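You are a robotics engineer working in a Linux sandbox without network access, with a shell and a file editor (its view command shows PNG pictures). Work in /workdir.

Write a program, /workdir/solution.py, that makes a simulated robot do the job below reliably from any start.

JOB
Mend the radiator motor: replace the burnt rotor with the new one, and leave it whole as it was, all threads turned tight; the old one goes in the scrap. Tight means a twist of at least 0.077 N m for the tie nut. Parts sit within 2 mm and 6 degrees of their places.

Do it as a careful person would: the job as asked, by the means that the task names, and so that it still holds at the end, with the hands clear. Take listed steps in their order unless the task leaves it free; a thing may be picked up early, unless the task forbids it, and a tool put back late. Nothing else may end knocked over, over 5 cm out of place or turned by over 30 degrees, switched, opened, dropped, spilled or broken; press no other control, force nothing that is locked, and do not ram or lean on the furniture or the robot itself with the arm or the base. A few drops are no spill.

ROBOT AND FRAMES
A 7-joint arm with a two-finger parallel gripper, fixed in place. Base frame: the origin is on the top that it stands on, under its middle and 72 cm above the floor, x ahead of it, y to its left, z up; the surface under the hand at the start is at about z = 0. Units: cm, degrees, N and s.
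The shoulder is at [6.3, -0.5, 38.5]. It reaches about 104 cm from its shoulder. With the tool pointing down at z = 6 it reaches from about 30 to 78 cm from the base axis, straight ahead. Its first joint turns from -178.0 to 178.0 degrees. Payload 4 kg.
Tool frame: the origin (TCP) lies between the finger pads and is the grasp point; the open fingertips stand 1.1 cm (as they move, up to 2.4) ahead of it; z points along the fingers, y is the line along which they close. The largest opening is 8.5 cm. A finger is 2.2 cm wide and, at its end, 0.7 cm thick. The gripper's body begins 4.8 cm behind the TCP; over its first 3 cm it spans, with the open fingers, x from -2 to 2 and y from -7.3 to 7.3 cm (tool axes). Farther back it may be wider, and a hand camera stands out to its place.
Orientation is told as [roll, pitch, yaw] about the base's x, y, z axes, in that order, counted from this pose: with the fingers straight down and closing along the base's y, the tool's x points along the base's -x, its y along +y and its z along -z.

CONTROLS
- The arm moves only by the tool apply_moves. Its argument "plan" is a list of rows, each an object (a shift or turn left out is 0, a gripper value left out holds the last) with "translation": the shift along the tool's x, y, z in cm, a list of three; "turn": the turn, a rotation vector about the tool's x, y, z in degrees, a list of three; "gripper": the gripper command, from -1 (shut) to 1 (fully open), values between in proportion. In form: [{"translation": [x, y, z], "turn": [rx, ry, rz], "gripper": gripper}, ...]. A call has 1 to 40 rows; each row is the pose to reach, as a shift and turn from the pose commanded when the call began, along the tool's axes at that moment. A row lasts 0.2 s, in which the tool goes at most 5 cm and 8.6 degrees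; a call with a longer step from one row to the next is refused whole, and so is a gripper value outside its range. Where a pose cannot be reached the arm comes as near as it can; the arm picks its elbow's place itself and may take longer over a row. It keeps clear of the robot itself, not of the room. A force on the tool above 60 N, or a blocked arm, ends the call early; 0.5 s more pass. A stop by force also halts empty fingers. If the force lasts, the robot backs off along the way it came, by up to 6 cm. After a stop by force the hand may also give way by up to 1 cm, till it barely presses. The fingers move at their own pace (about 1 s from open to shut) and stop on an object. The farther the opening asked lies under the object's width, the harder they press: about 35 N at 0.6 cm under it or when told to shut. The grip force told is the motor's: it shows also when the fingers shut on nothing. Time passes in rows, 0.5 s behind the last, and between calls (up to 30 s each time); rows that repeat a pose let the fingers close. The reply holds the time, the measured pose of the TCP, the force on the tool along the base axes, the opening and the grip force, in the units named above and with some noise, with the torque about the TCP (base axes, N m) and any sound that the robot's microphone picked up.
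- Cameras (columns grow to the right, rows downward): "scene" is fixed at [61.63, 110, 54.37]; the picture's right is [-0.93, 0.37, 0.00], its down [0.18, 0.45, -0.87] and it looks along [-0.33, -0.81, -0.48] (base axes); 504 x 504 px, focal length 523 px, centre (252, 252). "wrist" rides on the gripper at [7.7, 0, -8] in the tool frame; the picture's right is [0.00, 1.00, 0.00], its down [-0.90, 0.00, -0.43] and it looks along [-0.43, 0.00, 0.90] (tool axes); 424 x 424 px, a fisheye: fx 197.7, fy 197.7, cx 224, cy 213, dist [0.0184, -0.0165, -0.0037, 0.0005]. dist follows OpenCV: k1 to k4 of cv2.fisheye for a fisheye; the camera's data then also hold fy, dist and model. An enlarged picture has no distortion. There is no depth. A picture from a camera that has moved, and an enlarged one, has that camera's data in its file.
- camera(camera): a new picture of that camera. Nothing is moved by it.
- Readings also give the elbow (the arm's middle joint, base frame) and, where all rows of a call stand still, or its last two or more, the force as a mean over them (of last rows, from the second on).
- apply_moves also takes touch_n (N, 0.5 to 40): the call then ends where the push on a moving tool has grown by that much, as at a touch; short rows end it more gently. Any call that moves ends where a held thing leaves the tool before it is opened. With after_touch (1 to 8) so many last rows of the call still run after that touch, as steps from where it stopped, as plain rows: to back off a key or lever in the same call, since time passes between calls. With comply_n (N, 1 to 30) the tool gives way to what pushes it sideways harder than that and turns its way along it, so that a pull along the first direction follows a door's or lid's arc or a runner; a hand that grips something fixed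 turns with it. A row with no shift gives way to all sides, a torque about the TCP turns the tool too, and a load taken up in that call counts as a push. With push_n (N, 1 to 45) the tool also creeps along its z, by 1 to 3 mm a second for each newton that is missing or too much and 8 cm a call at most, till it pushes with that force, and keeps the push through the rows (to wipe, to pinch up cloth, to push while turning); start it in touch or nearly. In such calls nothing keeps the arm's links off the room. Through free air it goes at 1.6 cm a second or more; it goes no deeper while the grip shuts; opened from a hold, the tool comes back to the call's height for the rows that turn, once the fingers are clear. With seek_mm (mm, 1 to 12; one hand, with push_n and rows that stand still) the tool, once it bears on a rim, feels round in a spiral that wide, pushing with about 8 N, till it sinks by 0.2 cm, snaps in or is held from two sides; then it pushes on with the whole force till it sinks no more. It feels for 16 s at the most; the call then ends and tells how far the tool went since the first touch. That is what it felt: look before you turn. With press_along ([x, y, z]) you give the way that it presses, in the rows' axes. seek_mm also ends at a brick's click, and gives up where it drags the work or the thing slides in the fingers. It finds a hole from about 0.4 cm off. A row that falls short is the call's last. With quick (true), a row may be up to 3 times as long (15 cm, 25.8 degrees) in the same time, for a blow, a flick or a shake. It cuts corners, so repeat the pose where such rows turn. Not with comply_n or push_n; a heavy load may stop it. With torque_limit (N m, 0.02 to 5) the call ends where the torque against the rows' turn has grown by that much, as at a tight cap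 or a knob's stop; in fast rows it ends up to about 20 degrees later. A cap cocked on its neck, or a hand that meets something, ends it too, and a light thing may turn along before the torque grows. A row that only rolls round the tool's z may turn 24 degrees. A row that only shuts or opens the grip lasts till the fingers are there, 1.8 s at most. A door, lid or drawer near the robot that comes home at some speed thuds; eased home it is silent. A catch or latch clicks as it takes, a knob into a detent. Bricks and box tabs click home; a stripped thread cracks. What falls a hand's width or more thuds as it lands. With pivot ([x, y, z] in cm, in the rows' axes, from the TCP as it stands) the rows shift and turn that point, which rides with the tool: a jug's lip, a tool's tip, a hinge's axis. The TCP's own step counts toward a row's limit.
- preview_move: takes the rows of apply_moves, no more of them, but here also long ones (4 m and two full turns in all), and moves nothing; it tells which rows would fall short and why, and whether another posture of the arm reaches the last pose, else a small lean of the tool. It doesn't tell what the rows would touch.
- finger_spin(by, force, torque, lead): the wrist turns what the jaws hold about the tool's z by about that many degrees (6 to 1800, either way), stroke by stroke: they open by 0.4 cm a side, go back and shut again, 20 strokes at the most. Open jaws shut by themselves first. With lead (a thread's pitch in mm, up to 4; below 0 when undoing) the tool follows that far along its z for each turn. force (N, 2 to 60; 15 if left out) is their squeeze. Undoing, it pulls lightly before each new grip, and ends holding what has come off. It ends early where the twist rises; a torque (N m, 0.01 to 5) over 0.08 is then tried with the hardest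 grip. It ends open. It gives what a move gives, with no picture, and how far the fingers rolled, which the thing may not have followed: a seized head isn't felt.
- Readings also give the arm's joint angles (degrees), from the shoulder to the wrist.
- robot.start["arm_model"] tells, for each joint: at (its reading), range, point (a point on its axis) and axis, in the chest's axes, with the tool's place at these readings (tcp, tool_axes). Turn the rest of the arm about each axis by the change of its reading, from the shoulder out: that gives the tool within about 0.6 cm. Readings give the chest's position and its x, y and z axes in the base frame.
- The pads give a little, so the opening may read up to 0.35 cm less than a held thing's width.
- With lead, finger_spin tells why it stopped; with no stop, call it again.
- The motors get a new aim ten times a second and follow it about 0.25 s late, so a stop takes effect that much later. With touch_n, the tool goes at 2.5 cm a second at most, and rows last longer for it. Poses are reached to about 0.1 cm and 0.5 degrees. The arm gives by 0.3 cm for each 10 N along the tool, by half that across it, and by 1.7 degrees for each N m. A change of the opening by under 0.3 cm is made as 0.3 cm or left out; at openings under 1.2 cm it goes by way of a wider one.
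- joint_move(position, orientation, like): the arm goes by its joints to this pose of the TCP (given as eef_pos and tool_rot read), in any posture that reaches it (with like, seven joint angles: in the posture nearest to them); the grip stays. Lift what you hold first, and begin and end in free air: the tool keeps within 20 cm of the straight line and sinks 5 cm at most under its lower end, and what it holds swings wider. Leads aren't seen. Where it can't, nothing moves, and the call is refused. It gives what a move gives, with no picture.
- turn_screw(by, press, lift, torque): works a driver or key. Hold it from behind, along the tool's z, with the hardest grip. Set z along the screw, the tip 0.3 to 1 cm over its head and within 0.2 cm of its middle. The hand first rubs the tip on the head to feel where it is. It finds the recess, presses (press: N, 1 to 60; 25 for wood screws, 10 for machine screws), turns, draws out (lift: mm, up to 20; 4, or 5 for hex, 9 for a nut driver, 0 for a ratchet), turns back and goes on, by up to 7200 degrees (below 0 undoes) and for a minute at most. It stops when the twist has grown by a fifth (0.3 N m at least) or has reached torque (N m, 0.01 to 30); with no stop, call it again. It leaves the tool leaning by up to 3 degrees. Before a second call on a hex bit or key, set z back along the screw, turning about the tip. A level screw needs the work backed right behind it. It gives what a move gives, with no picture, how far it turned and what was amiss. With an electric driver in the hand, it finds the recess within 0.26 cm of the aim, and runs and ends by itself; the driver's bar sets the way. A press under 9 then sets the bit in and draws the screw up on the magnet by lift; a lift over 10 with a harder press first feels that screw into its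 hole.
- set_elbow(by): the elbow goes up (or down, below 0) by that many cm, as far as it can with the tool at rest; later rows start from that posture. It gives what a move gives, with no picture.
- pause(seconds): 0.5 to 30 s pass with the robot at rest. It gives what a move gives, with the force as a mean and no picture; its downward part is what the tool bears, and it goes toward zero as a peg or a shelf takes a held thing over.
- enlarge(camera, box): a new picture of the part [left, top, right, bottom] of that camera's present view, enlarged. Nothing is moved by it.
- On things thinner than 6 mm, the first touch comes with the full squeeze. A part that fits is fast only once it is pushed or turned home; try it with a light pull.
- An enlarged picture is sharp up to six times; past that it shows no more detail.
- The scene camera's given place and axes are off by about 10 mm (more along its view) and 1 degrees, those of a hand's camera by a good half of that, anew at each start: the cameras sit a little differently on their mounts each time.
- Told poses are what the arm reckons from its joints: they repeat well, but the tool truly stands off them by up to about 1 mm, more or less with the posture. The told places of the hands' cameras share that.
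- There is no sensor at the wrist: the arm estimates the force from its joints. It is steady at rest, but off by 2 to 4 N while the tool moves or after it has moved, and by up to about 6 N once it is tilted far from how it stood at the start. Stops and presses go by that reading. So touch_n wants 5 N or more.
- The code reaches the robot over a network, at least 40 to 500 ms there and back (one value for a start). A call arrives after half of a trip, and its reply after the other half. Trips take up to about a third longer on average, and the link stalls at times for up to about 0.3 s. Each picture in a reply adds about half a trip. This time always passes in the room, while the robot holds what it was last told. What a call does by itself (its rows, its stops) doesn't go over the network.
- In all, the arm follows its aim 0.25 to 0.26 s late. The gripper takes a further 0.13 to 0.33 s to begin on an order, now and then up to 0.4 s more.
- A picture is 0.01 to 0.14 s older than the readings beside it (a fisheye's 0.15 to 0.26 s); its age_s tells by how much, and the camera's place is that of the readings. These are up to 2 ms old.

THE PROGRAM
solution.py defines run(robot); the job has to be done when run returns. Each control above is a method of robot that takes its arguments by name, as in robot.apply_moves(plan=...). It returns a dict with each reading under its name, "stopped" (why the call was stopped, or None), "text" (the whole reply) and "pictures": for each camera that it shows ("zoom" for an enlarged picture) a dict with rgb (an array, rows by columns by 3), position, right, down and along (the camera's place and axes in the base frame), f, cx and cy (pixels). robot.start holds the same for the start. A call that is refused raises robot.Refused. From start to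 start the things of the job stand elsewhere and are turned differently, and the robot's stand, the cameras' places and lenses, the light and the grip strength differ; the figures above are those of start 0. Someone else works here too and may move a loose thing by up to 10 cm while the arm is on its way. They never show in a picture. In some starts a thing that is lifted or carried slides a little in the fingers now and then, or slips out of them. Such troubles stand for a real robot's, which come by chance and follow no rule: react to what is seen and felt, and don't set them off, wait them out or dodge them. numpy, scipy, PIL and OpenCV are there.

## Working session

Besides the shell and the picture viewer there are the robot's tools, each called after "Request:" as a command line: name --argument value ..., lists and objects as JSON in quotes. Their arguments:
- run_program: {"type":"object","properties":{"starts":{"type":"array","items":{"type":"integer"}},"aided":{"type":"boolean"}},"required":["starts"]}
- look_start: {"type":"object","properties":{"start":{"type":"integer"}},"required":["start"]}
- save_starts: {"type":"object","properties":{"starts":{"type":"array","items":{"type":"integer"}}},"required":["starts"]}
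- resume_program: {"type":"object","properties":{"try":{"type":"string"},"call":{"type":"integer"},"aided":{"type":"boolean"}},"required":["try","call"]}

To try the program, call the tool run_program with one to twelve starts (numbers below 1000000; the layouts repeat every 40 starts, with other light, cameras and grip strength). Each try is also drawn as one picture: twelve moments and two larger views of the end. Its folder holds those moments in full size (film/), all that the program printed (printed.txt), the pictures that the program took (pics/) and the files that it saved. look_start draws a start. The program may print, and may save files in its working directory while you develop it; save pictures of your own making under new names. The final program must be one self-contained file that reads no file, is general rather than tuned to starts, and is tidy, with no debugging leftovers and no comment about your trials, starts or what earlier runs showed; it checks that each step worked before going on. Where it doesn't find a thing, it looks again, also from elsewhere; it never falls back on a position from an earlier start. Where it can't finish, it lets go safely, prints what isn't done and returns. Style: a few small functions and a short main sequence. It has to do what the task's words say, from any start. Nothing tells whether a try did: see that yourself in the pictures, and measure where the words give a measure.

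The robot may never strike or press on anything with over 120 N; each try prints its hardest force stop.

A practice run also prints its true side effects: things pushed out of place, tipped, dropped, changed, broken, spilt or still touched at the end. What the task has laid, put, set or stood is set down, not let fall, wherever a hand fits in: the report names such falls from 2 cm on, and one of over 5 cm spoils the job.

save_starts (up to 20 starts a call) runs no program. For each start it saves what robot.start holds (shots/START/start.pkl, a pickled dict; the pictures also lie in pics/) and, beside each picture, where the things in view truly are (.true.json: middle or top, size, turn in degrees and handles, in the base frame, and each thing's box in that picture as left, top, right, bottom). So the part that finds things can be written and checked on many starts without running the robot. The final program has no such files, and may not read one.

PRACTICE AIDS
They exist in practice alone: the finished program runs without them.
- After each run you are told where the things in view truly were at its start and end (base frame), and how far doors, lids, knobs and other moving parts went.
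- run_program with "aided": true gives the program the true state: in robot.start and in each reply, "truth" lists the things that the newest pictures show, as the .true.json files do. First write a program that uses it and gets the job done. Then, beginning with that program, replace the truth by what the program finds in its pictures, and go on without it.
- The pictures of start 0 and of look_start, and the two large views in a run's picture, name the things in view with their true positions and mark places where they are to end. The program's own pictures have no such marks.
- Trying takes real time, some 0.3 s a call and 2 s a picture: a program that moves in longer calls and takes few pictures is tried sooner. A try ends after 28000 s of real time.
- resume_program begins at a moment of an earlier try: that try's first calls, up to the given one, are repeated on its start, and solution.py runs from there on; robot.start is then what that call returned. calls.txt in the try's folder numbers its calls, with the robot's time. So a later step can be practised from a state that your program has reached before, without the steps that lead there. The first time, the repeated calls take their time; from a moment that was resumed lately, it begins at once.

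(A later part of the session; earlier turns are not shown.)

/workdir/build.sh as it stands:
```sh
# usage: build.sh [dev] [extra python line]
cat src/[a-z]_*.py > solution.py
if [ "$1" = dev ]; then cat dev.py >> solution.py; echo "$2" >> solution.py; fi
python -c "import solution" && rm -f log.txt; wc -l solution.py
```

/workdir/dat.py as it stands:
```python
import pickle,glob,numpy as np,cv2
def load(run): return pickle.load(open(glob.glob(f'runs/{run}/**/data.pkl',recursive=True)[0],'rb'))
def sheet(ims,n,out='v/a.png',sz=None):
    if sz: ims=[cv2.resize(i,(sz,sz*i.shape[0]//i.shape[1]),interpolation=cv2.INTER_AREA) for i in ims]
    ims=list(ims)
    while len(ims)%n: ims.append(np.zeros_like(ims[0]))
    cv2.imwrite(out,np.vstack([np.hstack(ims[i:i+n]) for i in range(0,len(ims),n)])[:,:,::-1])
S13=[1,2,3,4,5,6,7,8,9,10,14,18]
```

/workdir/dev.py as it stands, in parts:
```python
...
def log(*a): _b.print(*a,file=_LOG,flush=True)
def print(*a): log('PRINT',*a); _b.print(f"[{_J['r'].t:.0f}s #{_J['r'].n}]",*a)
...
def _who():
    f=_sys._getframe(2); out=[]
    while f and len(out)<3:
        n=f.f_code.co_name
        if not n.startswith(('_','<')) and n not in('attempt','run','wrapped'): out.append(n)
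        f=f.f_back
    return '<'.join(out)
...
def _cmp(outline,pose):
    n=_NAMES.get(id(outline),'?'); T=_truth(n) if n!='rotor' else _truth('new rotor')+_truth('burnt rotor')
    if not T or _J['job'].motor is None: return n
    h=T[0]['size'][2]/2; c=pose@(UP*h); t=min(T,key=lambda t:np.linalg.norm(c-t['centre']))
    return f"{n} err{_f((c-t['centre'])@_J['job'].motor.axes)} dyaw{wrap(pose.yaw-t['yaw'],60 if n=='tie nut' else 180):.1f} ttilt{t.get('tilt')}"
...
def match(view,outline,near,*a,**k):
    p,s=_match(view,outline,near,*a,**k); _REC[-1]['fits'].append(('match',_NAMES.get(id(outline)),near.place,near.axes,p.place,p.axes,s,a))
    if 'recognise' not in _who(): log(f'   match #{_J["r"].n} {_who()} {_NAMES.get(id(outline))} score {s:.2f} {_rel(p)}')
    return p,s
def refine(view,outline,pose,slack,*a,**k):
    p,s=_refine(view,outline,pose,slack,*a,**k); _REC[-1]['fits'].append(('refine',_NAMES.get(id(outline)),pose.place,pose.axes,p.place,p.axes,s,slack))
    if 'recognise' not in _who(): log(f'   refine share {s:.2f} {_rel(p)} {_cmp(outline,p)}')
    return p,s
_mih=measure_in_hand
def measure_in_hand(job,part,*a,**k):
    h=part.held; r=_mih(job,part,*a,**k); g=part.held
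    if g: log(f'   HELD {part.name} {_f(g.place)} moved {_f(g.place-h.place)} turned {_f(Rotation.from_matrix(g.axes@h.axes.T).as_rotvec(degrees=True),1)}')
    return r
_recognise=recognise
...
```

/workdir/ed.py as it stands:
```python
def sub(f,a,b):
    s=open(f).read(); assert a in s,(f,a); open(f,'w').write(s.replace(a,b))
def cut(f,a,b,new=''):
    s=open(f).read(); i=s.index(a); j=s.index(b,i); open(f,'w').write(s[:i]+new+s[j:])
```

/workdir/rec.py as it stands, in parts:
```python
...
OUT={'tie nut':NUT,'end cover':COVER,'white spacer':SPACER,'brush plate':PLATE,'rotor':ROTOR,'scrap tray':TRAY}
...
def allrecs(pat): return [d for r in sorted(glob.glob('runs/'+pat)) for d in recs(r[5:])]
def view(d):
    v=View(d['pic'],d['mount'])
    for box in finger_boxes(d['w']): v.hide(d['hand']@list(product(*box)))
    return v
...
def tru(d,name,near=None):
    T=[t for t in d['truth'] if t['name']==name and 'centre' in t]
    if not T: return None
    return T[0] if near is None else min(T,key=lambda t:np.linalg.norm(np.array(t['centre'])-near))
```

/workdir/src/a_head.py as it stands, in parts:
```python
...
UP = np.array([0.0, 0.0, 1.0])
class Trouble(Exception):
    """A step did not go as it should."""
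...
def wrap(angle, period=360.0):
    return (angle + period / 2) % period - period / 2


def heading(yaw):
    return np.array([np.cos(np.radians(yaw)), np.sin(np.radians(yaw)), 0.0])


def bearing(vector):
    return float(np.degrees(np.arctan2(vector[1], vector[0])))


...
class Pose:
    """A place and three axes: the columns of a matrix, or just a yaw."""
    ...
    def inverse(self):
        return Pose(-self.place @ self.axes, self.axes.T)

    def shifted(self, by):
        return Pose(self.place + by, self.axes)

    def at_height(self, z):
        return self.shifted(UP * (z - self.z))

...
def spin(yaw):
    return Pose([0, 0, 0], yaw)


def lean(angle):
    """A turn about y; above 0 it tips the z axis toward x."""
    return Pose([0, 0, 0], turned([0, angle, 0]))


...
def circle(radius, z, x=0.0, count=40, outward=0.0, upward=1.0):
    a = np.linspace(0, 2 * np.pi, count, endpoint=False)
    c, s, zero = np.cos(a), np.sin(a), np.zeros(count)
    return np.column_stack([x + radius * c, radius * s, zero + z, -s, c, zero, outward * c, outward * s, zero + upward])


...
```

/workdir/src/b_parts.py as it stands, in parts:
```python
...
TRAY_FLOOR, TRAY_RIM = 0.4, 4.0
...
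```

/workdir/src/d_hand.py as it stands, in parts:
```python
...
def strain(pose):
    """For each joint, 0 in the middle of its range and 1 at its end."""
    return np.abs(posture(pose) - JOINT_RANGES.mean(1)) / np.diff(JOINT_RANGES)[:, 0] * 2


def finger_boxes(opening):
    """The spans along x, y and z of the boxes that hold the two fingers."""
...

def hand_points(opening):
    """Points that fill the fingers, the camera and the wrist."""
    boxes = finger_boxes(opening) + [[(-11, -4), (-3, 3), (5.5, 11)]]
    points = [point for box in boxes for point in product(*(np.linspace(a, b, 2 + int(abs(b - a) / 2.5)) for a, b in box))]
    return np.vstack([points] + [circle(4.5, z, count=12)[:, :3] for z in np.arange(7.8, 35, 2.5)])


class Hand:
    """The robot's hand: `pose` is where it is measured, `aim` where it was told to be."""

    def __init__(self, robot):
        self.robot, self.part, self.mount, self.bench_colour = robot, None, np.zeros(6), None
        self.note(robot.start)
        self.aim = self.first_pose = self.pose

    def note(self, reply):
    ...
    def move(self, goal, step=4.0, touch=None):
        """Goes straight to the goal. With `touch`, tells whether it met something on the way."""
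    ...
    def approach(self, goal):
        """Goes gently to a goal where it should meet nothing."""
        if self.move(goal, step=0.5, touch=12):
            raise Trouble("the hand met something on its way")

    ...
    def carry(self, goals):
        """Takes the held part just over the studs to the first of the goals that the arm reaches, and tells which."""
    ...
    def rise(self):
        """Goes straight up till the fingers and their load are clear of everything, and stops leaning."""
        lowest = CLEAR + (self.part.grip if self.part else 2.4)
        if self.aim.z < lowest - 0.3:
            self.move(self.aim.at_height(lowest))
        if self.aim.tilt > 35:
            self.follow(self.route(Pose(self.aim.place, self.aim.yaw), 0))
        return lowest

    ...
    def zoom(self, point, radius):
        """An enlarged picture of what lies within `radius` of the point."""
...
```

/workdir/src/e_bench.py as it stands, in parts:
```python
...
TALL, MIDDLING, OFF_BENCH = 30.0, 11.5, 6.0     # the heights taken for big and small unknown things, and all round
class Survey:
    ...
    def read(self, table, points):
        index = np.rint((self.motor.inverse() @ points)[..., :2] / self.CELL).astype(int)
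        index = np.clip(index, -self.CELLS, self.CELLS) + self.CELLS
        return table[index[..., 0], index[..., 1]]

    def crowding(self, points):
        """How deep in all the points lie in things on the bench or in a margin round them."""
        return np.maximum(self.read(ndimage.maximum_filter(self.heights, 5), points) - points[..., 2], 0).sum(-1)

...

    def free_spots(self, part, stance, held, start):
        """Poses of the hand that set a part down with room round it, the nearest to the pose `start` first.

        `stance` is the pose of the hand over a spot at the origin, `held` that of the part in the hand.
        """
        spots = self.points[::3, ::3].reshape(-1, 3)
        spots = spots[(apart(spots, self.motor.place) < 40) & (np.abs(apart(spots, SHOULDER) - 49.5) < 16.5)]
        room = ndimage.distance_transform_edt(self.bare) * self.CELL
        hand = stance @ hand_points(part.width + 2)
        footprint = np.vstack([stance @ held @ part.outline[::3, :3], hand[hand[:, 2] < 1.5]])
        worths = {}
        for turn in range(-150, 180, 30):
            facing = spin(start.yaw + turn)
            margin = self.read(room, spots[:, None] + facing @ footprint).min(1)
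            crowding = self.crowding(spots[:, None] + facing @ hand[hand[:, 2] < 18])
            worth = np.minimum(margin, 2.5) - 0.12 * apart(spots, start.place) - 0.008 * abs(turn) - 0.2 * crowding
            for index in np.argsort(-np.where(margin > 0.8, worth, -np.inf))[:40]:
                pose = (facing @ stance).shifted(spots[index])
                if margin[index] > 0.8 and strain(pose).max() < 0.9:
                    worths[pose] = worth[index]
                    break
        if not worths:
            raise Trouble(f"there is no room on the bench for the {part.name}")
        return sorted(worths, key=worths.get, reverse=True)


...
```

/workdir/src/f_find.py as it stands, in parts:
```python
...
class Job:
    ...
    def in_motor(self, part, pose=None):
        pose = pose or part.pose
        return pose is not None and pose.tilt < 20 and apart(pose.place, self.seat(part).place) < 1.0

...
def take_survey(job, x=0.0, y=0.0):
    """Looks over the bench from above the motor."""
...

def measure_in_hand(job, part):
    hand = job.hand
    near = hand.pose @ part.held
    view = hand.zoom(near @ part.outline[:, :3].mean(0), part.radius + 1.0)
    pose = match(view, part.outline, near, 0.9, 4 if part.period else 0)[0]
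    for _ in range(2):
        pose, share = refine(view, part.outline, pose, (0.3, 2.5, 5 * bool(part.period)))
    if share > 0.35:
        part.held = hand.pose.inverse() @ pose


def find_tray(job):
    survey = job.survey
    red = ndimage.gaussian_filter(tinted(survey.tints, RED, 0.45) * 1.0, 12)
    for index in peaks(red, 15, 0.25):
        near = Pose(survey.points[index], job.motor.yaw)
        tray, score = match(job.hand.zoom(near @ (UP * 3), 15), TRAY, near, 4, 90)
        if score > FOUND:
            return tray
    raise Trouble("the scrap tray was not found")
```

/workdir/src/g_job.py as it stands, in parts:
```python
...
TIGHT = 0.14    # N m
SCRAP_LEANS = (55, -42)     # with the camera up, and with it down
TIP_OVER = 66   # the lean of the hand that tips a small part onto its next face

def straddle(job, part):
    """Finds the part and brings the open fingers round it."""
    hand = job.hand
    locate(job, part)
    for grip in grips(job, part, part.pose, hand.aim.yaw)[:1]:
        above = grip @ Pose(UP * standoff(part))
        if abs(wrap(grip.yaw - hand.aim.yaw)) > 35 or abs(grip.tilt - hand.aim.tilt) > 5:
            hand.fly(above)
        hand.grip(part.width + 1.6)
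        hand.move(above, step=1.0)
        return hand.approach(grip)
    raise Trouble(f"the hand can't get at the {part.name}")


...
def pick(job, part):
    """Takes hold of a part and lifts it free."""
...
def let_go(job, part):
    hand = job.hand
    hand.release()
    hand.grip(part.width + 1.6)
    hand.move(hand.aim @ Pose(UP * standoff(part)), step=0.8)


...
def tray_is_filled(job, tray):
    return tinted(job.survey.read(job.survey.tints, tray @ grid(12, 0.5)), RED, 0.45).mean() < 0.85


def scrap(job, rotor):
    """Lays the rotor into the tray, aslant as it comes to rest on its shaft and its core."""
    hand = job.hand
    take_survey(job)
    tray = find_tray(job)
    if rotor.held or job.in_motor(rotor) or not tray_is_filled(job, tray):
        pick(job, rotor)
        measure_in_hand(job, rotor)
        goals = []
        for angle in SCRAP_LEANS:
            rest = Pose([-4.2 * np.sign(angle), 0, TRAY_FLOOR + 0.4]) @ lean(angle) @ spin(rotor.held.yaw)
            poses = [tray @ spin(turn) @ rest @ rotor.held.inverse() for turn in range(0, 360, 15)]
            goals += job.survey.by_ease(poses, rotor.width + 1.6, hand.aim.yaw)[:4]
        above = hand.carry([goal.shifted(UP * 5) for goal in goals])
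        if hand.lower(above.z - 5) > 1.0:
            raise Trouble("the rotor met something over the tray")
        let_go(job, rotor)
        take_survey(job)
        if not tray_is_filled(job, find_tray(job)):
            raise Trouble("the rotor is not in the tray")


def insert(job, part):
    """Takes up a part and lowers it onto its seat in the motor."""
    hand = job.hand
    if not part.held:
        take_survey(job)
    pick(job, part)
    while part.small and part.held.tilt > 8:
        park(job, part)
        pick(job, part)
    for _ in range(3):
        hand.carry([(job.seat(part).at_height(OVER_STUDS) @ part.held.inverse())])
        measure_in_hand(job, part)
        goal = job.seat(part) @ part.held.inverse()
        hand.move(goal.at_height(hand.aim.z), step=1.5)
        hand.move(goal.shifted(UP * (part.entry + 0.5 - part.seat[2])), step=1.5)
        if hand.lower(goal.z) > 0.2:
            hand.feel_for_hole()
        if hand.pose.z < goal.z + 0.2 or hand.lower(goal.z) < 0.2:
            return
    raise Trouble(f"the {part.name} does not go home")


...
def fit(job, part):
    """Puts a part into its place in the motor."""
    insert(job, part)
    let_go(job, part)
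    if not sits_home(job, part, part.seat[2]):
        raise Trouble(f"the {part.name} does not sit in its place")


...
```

```bash
cd /workdir && python - <<'E'
from ed import *
f='src/g_job.py'
cut(f,"def scrap(job","def insert(",'''def lay_down(hand, rotor):
    """With the rotor's foot on the tray's floor, draws its head over till it lies; it turns in the fingers."""
    length, way = -rotor.held.z, heading(bearing(hand.aim.axes[:, 2]))
    slope = np.arccos(min((hand.pose.z - TRAY_FLOOR - 0.3) / length, 1))
    arc = [length * (way * np.sin(angle) + UP * np.cos(angle)) for angle in np.linspace(slope, np.radians(50), 3)]
    for start, end in zip(arc, arc[1:]):
        hand.move(hand.aim.shifted(end - start), step=0.4, touch=15)


def scrap(job, rotor):
    """Lays the rotor into the tray."""
    hand = job.hand
    take_survey(job)
    tray = find_tray(job)
    if rotor.held or job.in_motor(rotor) or not tray_is_filled(job, tray):
        pick(job, rotor)
        poses = [tray @ spin(turn) @ Pose([-5.2 * side, 0, TRAY_FLOOR + 5]) @ lean(30 * side) @ Pose(UP * rotor.grip)
                 for turn in range(0, 360, 15) for side in (1, -1)]
        lows = job.survey.by_ease([pose.shifted(-UP * 7) for pose in poses], rotor.width + 1.6, hand.aim.yaw)
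        above = hand.carry([pose.shifted(UP * 7) for pose in lows])
        hand.move(above.shifted(-UP * 6), step=0.3, touch=7)
        if hand.pose.z > TRAY_FLOOR + rotor.grip + 1.0:
            raise Trouble("the rotor met something over the tray")
        lay_down(hand, rotor)
        let_go(job, rotor)
        take_survey(job)
        if not tray_is_filled(job, find_tray(job)):
            raise Trouble("the rotor is not in the tray")


''')
sub(f,'''TRAY_FLOOR + 5]) @ lean(30 * side) @ Pose(UP * rotor.grip)
                 for turn in range(0, 360, 15) for side in (1, -1)]
        lows = job.survey.by_ease([pose.shifted(-UP * 7) for pose in poses], rotor.width + 1.6, hand.aim.yaw)
        above = hand.carry([pose.shifted(UP * 7) for pose in lows])
        hand.move(above.shifted(-UP * 6), step=0.3, touch=7)''','''-1.5]) @ lean(30 * side) @ Pose(UP * rotor.grip)
                 for turn in range(0, 360, 15) for side in (1, -1)]
        lows = job.survey.by_ease(poses, rotor.width + 1.6, hand.aim.yaw)
        above = hand.carry([pose.shifted(UP * 7) for pose in lows])
        hand.move(above.shifted(-UP * 6), step=0.3, touch=7)''')
sub(f,"SCRAP_LEANS = (55, -42)     # with the camera up, and with it down\n","")
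sub(f,"        hand.move(above, step=1.0)\n        return hand.approach(grip)","        hand.approach(above)\n        return hand.approach(grip)")
f='src/d_hand.py'
cut(f,"def hand_points(","class Hand",'''def hand_points(opening):
    """Points that fill the fingers, their links, the things that are mounted on the hand, and the wrist."""
    links = 6.0 + 0.16 * opening
    boxes = finger_boxes(opening) + [[(-2, 2), (-links, links), (5.5, 9)], [(-10.2, -4), (-1.5, 1.5), (7.3, 12.5)],
                                     [(-8.2, -3.5), (-4.9, 4.9), (13, 17)], [(3.5, 5.7), (-1.8, 1.8), (8.2, 12.6)]]
    points = [(x, y, z) for xs, ys, zs in boxes for z in zs
              for x, y in product(*(np.linspace(a, b, 2 + int(abs(b - a) / 1.7)) for a, b in (xs, ys)))]
    return np.vstack([points] + [circle(4.0 if z < 20 else 4.7, z, count=14)[:, :3] for z in np.arange(9.5, 35, 2)])


''')
sub(f,'''        if self.move(goal, step=0.5, touch=12):
''','''        if self.move(goal, step=0.5, touch=12) or self.pose.z > goal.z + 0.35:
''')
sub(f,'''        if self.aim.tilt > 35:''','''        if self.aim.tilt > 40:''')
f='src/e_bench.py'
cut(f,"    def crowding(","    def free_spots(",'''    def depths(self, heights, points):
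        """How deep the points lie in things of these heights, or in a margin round them."""
        return np.maximum(self.read(ndimage.maximum_filter(heights, 5), points) - points[..., 2], 0)

    def by_ease(self, poses, opening, yaw):
        """The poses of the hand that the arm reaches, the roomiest and nearest to this yaw first."""
        points, costs = np.vstack([hand_points(opening) + way for way in ([0, 0, 0], [0, 0, 2], [2.5, 0, 4.3])]), {}
        for pose in poses:
            strains = np.maximum(strain(pose), strain(pose.at_height(max(pose.z, 20) + 6)))
            filled = pose @ points
            blocked = (self.read(self.heights, filled) == TALL) & (filled[:, 2] < 20)
            if strains.max() < 0.97 and strains[6] < 0.9 and blocked.sum() < 30 and filled[:, 2].min() > 0.1:
                crowding = 0.05 * self.depths(self.heights, filled).sum() + 3 * self.depths(self.motor_heights, filled).max()
                costs[pose] = crowding + (strains ** 4).sum() + 0.1 * pose.tilt + 0.006 * abs(wrap(pose.yaw - yaw))
        return sorted(costs, key=costs.get)

''')
sub(f,"crowding = self.crowding(spots[:, None] + facing @ hand[hand[:, 2] < 18])","crowding = self.depths(self.heights, spots[:, None] + facing @ hand[hand[:, 2] < 18]).sum(1)")
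E
python - <<'E'
from rec import *
print(len(hand_points(2.8)))
E
grep -h -B1 "HELD" runs/022*/log.txt runs/020*/log.txt | grep -v "^--" | paste - - | sed -e 's/refine share//' -e 's/m\[[^]]*\] y[-0-9.]* //' | awk '{print}' | grep -v burnt | python -c "
import sys,re
for l in sys.stdin:
    n=[[float(x) for x in g.split()] for g in re.findall(r'\[(.*?)\]',l)]
    if max(map(abs,n[0]))>0.17 or max(map(abs,n[2]))>0.17 or max(map(abs,n[3]))>1.6: print(' '.join(l.split()))
"
```

```text
460
0.63 t2.7 white spacer err[0.01 0.01 -0.08] dyaw19.0 ttilt0 HELD spacer [0.06 -0.06 -2.73] moved [0.05 -0.07 -0.04] turned [0.0 2.7 0.0]
0.69 t1.6 tie nut err[-0.04 0.05 -0.14] dyaw-0.6 ttilt0 HELD second tie nut [0.17 -0.09 -2.84] moved [0.16 -0.04 -0.19] turned [0.3 -1.5 -0.4]
0.71 t0.5 rotor err[-0.18 -0.03 -0.00] dyaw-47.9 ttilt0 HELD new rotor [1.68 0.10 -10.28] moved [0.11 0.07 0.01] turned [-0.2 -0.4 -0.0]
0.64 t2.8 white spacer err[-0.17 -0.02 -0.12] dyaw-0.1 ttilt0 HELD spacer [0.01 0.06 -2.70] moved [-0.01 0.05 -0.05] turned [0.3 2.8 -0.0]
0.83 t0.6 end cover err[-0.18 -0.03 0.06] dyaw-0.0 ttilt1 HELD end cover [-0.05 0.10 -5.32] moved [-0.06 0.06 0.03] turned [-0.5 -0.5 -0.2]
0.70 t1.5 tie nut err[-0.13 0.03 -0.14] dyaw0.2 ttilt0 HELD second tie nut [0.15 0.10 -2.84] moved [0.20 0.08 -0.18] turned [-0.3 -1.5 0.3]
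0.71 t2.0 white spacer err[0.04 0.14 -0.09] dyaw-3.0 ttilt0 HELD spacer [-0.02 -0.05 -2.76] moved [0.01 -0.06 -0.08] turned [0.6 1.9 -0.0]
0.81 t0.2 brush plate err[0.08 -0.10 0.00] dyaw-0.1 ttilt0 HELD brush plate [-0.27 -0.05 -2.66] moved [-0.22 -0.04 0.01] turned [0.1 -0.1 -0.0]
0.64 t2.5 white spacer err[0.05 -0.08 -0.11] dyaw-80.1 ttilt0 HELD spacer [0.05 -0.05 -2.70] moved [0.06 -0.06 -0.04] turned [0.1 2.5 -0.0]
0.71 t1.7 tie nut err[0.10 0.17 -0.18] dyaw0.0 ttilt0 HELD second tie nut [0.12 -0.10 -2.83] moved [0.16 -0.14 -0.15] turned [0.0 -1.7 -0.1]
0.64 t2.3 white spacer err[0.14 -0.07 -0.07] dyaw-0.0 ttilt0 HELD spacer [0.02 -0.13 -2.69] moved [0.02 -0.09 0.02] turned [1.2 2.2 -0.0]
0.62 t2.7 white spacer err[-0.07 -0.00 -0.15] dyaw-0.1 ttilt0 HELD spacer [0.03 0.11 -2.73] moved [0.03 0.12 -0.06] turned [0.5 2.5 -0.0]
0.75 t1.4 tie nut err[0.06 0.20 -0.14] dyaw-0.4 ttilt1 HELD second tie nut [0.15 0.02 -2.86] moved [0.15 -0.00 -0.15] turned [0.1 -1.5 -0.4]
```

```bash
cd /workdir && ls runs | sed 's/_start.*//' | uniq -c | tail -12 | tr '\n' ' '; cat > t22.py <<'E'
from rec import *
import collections
PER={'tie nut':60,'end cover':180,'white spacer':0,'brush plate':180,'rotor':0}
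S=collections.defaultdict(list)
for d in allrecs('01[68]*')+allrecs('02[02]*'):
    if 'measure_in_hand' not in d['who'] or not d['fits']: continue
    f=d['fits'][0]; name=f[1]
    if name not in PER or 'scrap' in d['who']: continue
    o=OUT[name]; near=Pose(f[2],f[3]); v=view(d); per=PER[name]
    t=tru(d,'new rotor' if name=='rotor' else name,near.place)
    if t is None: continue
    p0=match(v,o,near,0.9,4 if per else 0)[0]
    a=p0
    for _ in range(2): a,sa=refine(v,o,a,(0,0,5*bool(per)))
    b=p0
    for _ in range(2): b,sb=refine(v,o,b,(0.3,2.5,5*bool(per)))
    c=lambda p:(p@(UP*t['size'][2]/2)-t['centre'])@d['hand'].axes
    S[name].append((*c(near),*c(a),*c(b),sb-sa))
    if abs(c(near)[2])>0.15 or t['tilt']>1 or sb-sa>0.1: print(d['run'],d['n'],name,'near',c(near).round(2),'fixed',c(a).round(2),round(sa,2),'free',c(b).round(2),round(sb,2),'tilt',round(near.tilt,1),round(b.tilt,1),t['tilt'])
for k,v in S.items(): v=np.array(v); print(k,len(v),'\n mean',v.mean(0).round(2),'\n std ',v.std(0).round(2))
E
python t22.py
```

```text
      1 012      12 013       2 014       4 015      12 016      12 017       1 018       4 019       2 020       1 021      12 022       1 023 Traceback (most recent call last):
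  File "/workdir/t22.py", line 5, in <module>
    for d in allrecs('01[68]*')+allrecs('02[02]*'):
             ~~~~~~~^^^^^^^^^^^
  File "/workdir/rec.py", line 12, in allrecs
    def allrecs(pat): return [d for r in sorted(glob.glob('runs/'+pat)) for d in recs(r[5:])]
                                                                                 ~~~~^^^^^^^
  File "/workdir/rec.py", line 7, in recs
    D=pickle.load(open(f'runs/{run}/data.pkl','rb'))
                  ~~~~^^^^^^^^^^^^^^^^^^^^^^^^^^^^^
FileNotFoundError: [Errno 2] No such file or directory: 'runs/018_start0/data.pkl'
```

```bash
cd /workdir && sed -i "s/01\[68\]\*/016*/" t22.py && python t22.py
```

```text
016_start0 174 white spacer near [-0.04  0.02 -0.09] fixed [-0.06 -0.03 -0.09] 0.6 free [ 0.02 -0.03 -0.19] 0.7 tilt 0.1 1.9 0
016_start0 227 rotor near [  1.13 -23.96  17.58] fixed [  1.04 -23.86  17.58] 0.38 free [  1.14 -23.91  17.46] 0.53 tilt 0.1 0.6 0
016_start0 256 rotor near [-0.07 -0.02 -0.03] fixed [-0.14  0.13 -0.03] 0.38 free [-0.07  0.06 -0.08] 0.61 tilt 0.1 1.1 1
016_start0 286 brush plate near [-0.11 -0.01  0.01] fixed [-0.12  0.03  0.01] 0.6 free [-0.09  0.03 -0.07] 0.79 tilt 0.0 0.5 0
016_start0 315 white spacer near [ 0.02 -0.03  0.01] fixed [-0.13  0.05  0.01] 0.53 free [-0.04  0.05 -0.11] 0.7 tilt 0.1 0.6 0
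016_start11 133 end cover near [-0.05 -0.03  0.33] fixed [-0.12  0.1   0.33] 0.43 free [-0.05 -0.04  0.06] 0.84 tilt 0.0 0.5 0
016_start11 213 rotor near [  8.36 -17.95  17.49] fixed [  7.86 -17.99  17.49] 0.33 free [  8.4  -17.99  16.93] 0.58 tilt 0.1 0.2 0
016_start11 218 rotor near [  8.42 -17.98  27.19] fixed [  8.44 -17.98  27.19] 0.54 free [  8.42 -17.98  27.21] 0.56 tilt 0.2 0.2 0
016_start11 223 rotor near [  8.43 -17.98  27.21] fixed [  8.42 -17.98  27.21] 0.55 free [  8.42 -17.98  27.21] 0.54 tilt 0.2 0.2 0
016_start11 228 rotor near [  8.42 -17.98  27.21] fixed [  8.42 -17.98  27.21] 0.57 free [  8.42 -17.98  27.21] 0.56 tilt 0.2 0.2 0
016_start15 213 rotor near [  0.19 -18.45  17.43] fixed [  0.12 -18.4   17.43] 0.47 free [  0.21 -18.45  17.31] 0.54 tilt 0.1 0.6 0
016_start15 246 rotor near [ 0.03  0.05 -0.03] fixed [-0.17  0.14 -0.03] 0.42 free [-0.07  0.11 -0.14] 0.57 tilt 0.1 0.4 1
016_start15 305 white spacer near [-0.08  0.04  0.02] fixed [-0.16  0.13  0.02] 0.48 free [-0.06  0.12 -0.09] 0.63 tilt 0.2 2.4 0
016_start15 422 tie nut near [-0.09  0.05  0.01] fixed [-0.1   0.06  0.01] 0.37 free [-0.12  0.07  0.05] 0.72 tilt 0.1 3.2 3
016_start15 432 tie nut near [-0.11  0.11 -0.11] fixed [-0.05  0.09 -0.1 ] 0.45 free [-0.11  0.09 -0.02] 0.72 tilt 0.1 3.7 4
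016_start2 213 rotor near [  2.9  -23.53  17.44] fixed [  2.82 -23.51  17.44] 0.36 free [  2.95 -23.51  17.31] 0.42 tilt 0.1 0.4 0
016_start2 218 rotor near [  2.98 -23.42  27.7 ] fixed [  2.99 -23.44  27.7 ] 0.43 free [  2.98 -23.45  27.71] 0.42 tilt 0.4 0.4 0
016_start2 223 rotor near [  2.98 -23.45  27.71] fixed [  2.98 -23.45  27.71] 0.43 free [  2.99 -23.45  27.7 ] 0.42 tilt 0.4 0.3 0
016_start2 228 rotor near [  2.99 -23.45  27.7 ] fixed [  2.99 -23.45  27.7 ] 0.44 free [  2.98 -23.45  27.71] 0.42 tilt 0.3 0.4 0
016_start21 162 white spacer near [-0.08 -0.07  0.01] fixed [-0.17 -0.04  0.01] 0.56 free [-0.07 -0.05 -0.09] 0.7 tilt 0.1 0.1 0
016_start21 215 rotor near [ -7.14 -20.92  17.54] fixed [ -7.15 -20.95  17.54] 0.47 free [ -7.06 -20.94  17.47] 0.52 tilt 0.0 0.3 0
016_start26 213 rotor near [  5.78 -19.22  17.5 ] fixed [  5.8  -19.19  17.5 ] 0.45 free [  5.85 -19.23  17.43] 0.53 tilt 0.4 0.2 0
016_start26 301 white spacer near [ 0.1   0.01 -0.02] fixed [ 0.06  0.04 -0.02] 0.51 free [ 0.18  0.04 -0.16] 0.74 tilt 0.1 0.4 0
016_start4 133 end cover near [-0.02 -0.04 -0.02] fixed [ 0.18  0.04 -0.02] 0.62 free [0.14 0.05 0.08] 0.79 tilt 0.0 0.4 0
016_start4 160 white spacer near [-0.05 -0.   -0.03] fixed [ 0.03 -0.08 -0.03] 0.58 free [ 0.1  -0.08 -0.13] 0.75 tilt 0.1 0.5 0
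016_start4 200 white spacer near [ 0.06 -0.01  0.  ] fixed [-0.19 -0.15 -0.  ] 0.48 free [-0.07 -0.14 -0.16] 0.65 tilt 0.0 2.5 0
016_start4 253 rotor near [-10.98  -0.97  17.48] fixed [-11.    -0.99  17.48] 0.44 free [-10.94  -0.94  17.43] 0.53 tilt 0.1 0.6 0
016_start4 285 rotor near [-0.01 -0.03 -0.01] fixed [-0.22 -0.13 -0.01] 0.45 free [-0.12 -0.09 -0.08] 0.61 tilt 0.2 0.9 1
016_start4 344 white spacer near [ 0.02 -0.04 -0.03] fixed [-0.17 -0.08 -0.03] 0.57 free [-0.07 -0.08 -0.16] 0.69 tilt 0.1 2.5 0
016_start4 374 end cover near [ 0.03 -0.01  0.64] fixed [-0.27 -0.34  0.64] 0.29 free [-0.28 -0.15  0.46] 0.57 tilt 0.1 4.1 0
016_start4 386 end cover near [-0.12 -0.09  0.34] fixed [-0.16 -0.26  0.35] 0.48 free [-0.06 -0.09 -0.01] 0.75 tilt 0.0 0.5 0
016_start4 398 end cover near [-0.06 -0.15  0.35] fixed [-0.17  0.03  0.36] 0.38 free [-0.04 -0.09  0.11] 0.74 tilt 0.1 0.8 0
016_start7 213 rotor near [  1.02 -18.3   17.52] fixed [  0.98 -18.33  17.52] 0.48 free [  1.   -18.3   17.49] 0.51 tilt 0.0 0.4 0
016_start7 303 white spacer near [ 0.   -0.03 -0.  ] fixed [-0.01 -0.02 -0.  ] 0.53 free [ 0.1  -0.03 -0.12] 0.71 tilt 0.1 0.3 0
016_start7 333 end cover near [0.09 0.02 0.01] fixed [ 0.12 -0.    0.01] 0.66 free [0.08 0.   0.1 ] 0.84 tilt 0.0 0.3 0
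016_start7 420 tie nut near [ 0.06  0.04 -0.08] fixed [ 0.11  0.02 -0.08] 0.37 free [ 0.05  0.02 -0.01] 0.75 tilt 0.1 5.6 6
016_start7 430 tie nut near [ 0.14 -0.   -0.05] fixed [ 0.18 -0.02 -0.05] 0.4 free [ 0.09 -0.01  0.06] 0.68 tilt 0.2 5.7 6
016_start9 160 white spacer near [-0.08 -0.03  0.06] fixed [-0.02 -0.14  0.06] 0.59 free [ 0.06 -0.14 -0.03] 0.74 tilt 0.1 2.0 0
016_start9 213 rotor near [  0.96 -17.86  17.46] fixed [  0.93 -17.96  17.46] 0.42 free [  1.02 -17.91  17.37] 0.52 tilt 0.0 0.6 0
016_start9 246 rotor near [-0.18 -0.02  0.01] fixed [-0.14 -0.09  0.01] 0.47 free [-0.08 -0.09 -0.08] 0.59 tilt 0.2 0.3 0
016_start9 335 end cover near [-0.07 -0.01 -0.03] fixed [-0.04 -0.16 -0.03] 0.66 free [-0.09 -0.15  0.08] 0.79 tilt 0.0 0.6 0
016_start9 442 tie nut near [ 0.01 -0.14 -0.15] fixed [ 0.02 -0.15 -0.15] 0.65 free [-0.1  -0.15 -0.  ] 0.76 tilt 0.2 0.4 0
020_start0 250 rotor near [  1.1  -24.05   5.86] fixed [  1.11 -23.94   5.86] 0.48 free [  1.14 -23.99   5.82] 0.59 tilt 0.0 0.6 0
020_start0 300 rotor near [ 0.   -0.06  0.02] fixed [-0.08  0.05  0.02] 0.47 free [-0.04  0.02 -0.03] 0.62 tilt 0.1 0.7 1
020_start2 212 rotor near [  2.85 -23.47   5.73] fixed [  2.79 -23.44   5.73] 0.44 free [  2.87 -23.45   5.63] 0.47 tilt 0.1 0.4 0
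020_start2 225 rotor near [  2.73 -23.6   27.62] fixed [  2.81 -22.87  27.62] 0.26 free [  2.83 -22.65  27.59] 0.32 tilt 0.7 2.9 0
020_start2 241 rotor near [  2.9  -23.45  27.66] fixed [  3.85 -23.24  27.66] 0.22 free [  3.38 -23.32  27.98] 0.33 tilt 0.5 3.1 0
020_start2 295 rotor near [ 0.02 -0.04 -0.04] fixed [ 0.05  0.03 -0.04] 0.42 free [ 0.05 -0.04 -0.01] 0.57 tilt 0.1 0.9 1
022_start1 218 rotor near [  0.07 -24.96   5.8 ] fixed [  0.   -25.05   5.8 ] 0.45 free [  0.14 -24.98   5.66] 0.56 tilt 0.0 0.7 0
022_start10 221 rotor near [-10.8  -23.15   5.76] fixed [-10.86 -23.09   5.76] 0.48 free [-10.74 -23.11   5.66] 0.58 tilt 0.0 0.6 0
022_start14 219 rotor near [  1.75 -20.55   5.81] fixed [  1.77 -20.47   5.81] 0.52 free [  1.84 -20.53   5.75] 0.61 tilt 0.0 0.7 0
022_start2 215 rotor near [  2.78 -23.51   5.87] fixed [  2.67 -23.46   5.87] 0.44 free [  2.8  -23.47   5.75] 0.49 tilt 0.0 0.3 0
022_start2 236 rotor near [  2.75 -23.56  27.64] fixed [  2.1  -23.7   27.64] 0.25 free [  1.81 -23.55  27.67] 0.31 tilt 0.5 3.6 0
022_start2 256 rotor near [  2.88 -23.49  27.68] fixed [  2.53 -23.54  27.68] 0.28 free [  2.24 -23.54  27.76] 0.37 tilt 0.2 2.3 0
022_start2 276 rotor near [  2.16 -23.55  27.77] fixed [  1.71 -24.16  27.77] 0.26 free [  1.91 -24.25  27.82] 0.3 tilt 2.5 3.1 0
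022_start2 296 rotor near [  2.07 -23.51  27.77] fixed [  1.68 -24.23  27.77] 0.21 free [  2.12 -24.27  27.64] 0.3 tilt 2.7 0.7 0
022_start27 221 rotor near [  2.39 -19.57   5.79] fixed [  2.33 -19.56   5.79] 0.54 free [  2.39 -19.57   5.69] 0.58 tilt 0.1 0.4 0
022_start3 211 rotor near [ -0.92 -21.47   5.83] fixed [ -0.97 -21.36   5.83] 0.44 free [ -0.85 -21.41   5.71] 0.6 tilt 0.0 0.6 0
022_start3 230 rotor near [ -0.94 -21.44  27.7 ] fixed [ -0.17 -21.46  27.7 ] 0.22 free [ -0.13 -21.45  27.52] 0.38 tilt 0.7 1.0 0
022_start39 215 rotor near [ 7.64 20.58  5.73] fixed [ 7.57 20.54  5.73] 0.47 free [ 7.69 20.57  5.64] 0.56 tilt 0.1 0.5 0
022_start39 330 white spacer near [ 0.11  0.03 -0.01] fixed [ 0.07 -0.03 -0.01] 0.58 free [ 0.14 -0.04 -0.09] 0.71 tilt 0.1 2.0 0
022_start4 220 rotor near [-11.08  -0.99   5.77] fixed [-11.12  -1.02   5.77] 0.54 free [-11.04  -0.97   5.68] 0.6 tilt 0.1 0.4 0
022_start5 221 rotor near [ -2.01 -18.53   5.82] fixed [ -2.05 -18.61   5.82] 0.48 free [ -1.92 -18.57   5.71] 0.55 tilt 0.0 0.6 0
022_start7 223 rotor near [  0.77 -18.3    5.9 ] fixed [  0.68 -18.32   5.9 ] 0.47 free [  0.79 -18.3    5.8 ] 0.53 tilt 0.0 0.3 0
022_start8 222 rotor near [  9.28 -22.32   5.77] fixed [  9.23 -22.42   5.77] 0.46 free [  9.32 -22.35   5.66] 0.53 tilt 0.1 0.7 0
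022_start9 260 rotor near [  1.03 -17.96   5.83] fixed [  0.92 -18.06   5.83] 0.46 free [  1.07 -17.98   5.72] 0.57 tilt 0.1 0.9 0
022_start9 323 rotor near [-0.14 -0.11  0.01] fixed [-0.14 -0.21  0.01] 0.46 free [-0.07 -0.15  0.  ] 0.68 tilt 0.2 1.3 1
tie nut 111 
 mean [ 0.01  0.02 -0.02 -0.01  0.02 -0.02 -0.01  0.02 -0.03  0.02] 
 std  [0.09 0.06 0.05 0.1  0.07 0.05 0.1  0.07 0.06 0.07]
end cover 32 
 mean [ 0.01  0.    0.08 -0.   -0.02  0.08 -0.   -0.02  0.07  0.07] 
 std  [0.08 0.06 0.14 0.11 0.11 0.14 0.1  0.08 0.08 0.11]
white spacer 31 
 mean [ 0.    0.01 -0.04 -0.02 -0.01 -0.04  0.04 -0.01 -0.11  0.06] 
 std  [0.08 0.05 0.04 0.09 0.08 0.04 0.09 0.08 0.04 0.08]
brush plate 29 
 mean [-0.02  0.   -0.03 -0.05  0.   -0.03 -0.05 -0.   -0.03  0.03] 
 std  [0.08 0.05 0.04 0.09 0.08 0.04 0.09 0.08 0.04 0.04]
rotor 56 
 mean [  0.99 -12.26  10.65   0.96 -12.27  10.65   1.01 -12.26  10.6    0.08] 
 std  [ 4.07 11.39 10.99  4.06 11.4  10.99  4.05 11.4  11.    0.06]
```

```bash
cd /workdir && python - <<'E'
from ed import *
f='src/f_find.py'
cut(f,"def measure_in_hand(","def find_tray(",'''def measure_in_hand(job, part):
    """Sees how the part sits in the fingers, where it may have slid down."""
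    hand, fits = job.hand, []
    near = hand.pose @ part.held
    view = hand.zoom(near @ part.outline[:, :3].mean(0), part.radius + 1.0)
    for slide in (0.0, 0.4, 0.8):
        pose = match(view, part.outline, near.shifted(-UP * slide), 0.9, 4 if part.period else 0)[0]
        for _ in range(2):
            pose, share = refine(view, part.outline, pose, (0.3, 2.5, 5 * bool(part.period)))
        fits.append((share - 0.1 * slide, pose))
    share, pose = max(fits, key=lambda fit: fit[0])
    if share > 0.4:
        part.held = hand.pose.inverse() @ pose


''')
f='dev.py'
sub(f,"""    if 'recognise' not in _who(): log(f'   match""","""    if 'recognise' not in _who() and 'measure' not in _who(): log(f'   match""")
sub(f,"""    if 'recognise' not in _who(): log(f'   refine""","""    if 'recognise' not in _who() and 'measure' not in _who(): log(f'   refine""")
sub(f,""".as_rotvec(degrees=True),1)}')
    return r""",""".as_rotvec(degrees=True),1)} share {max(f[6] for f in _REC[-1]["fits"] if f[0]=="refine"):.2f} {_cmp(part.outline,job.hand.pose@g)}')
    return r""")
E
sh build.sh dev
```

```text
1209 solution.py
```

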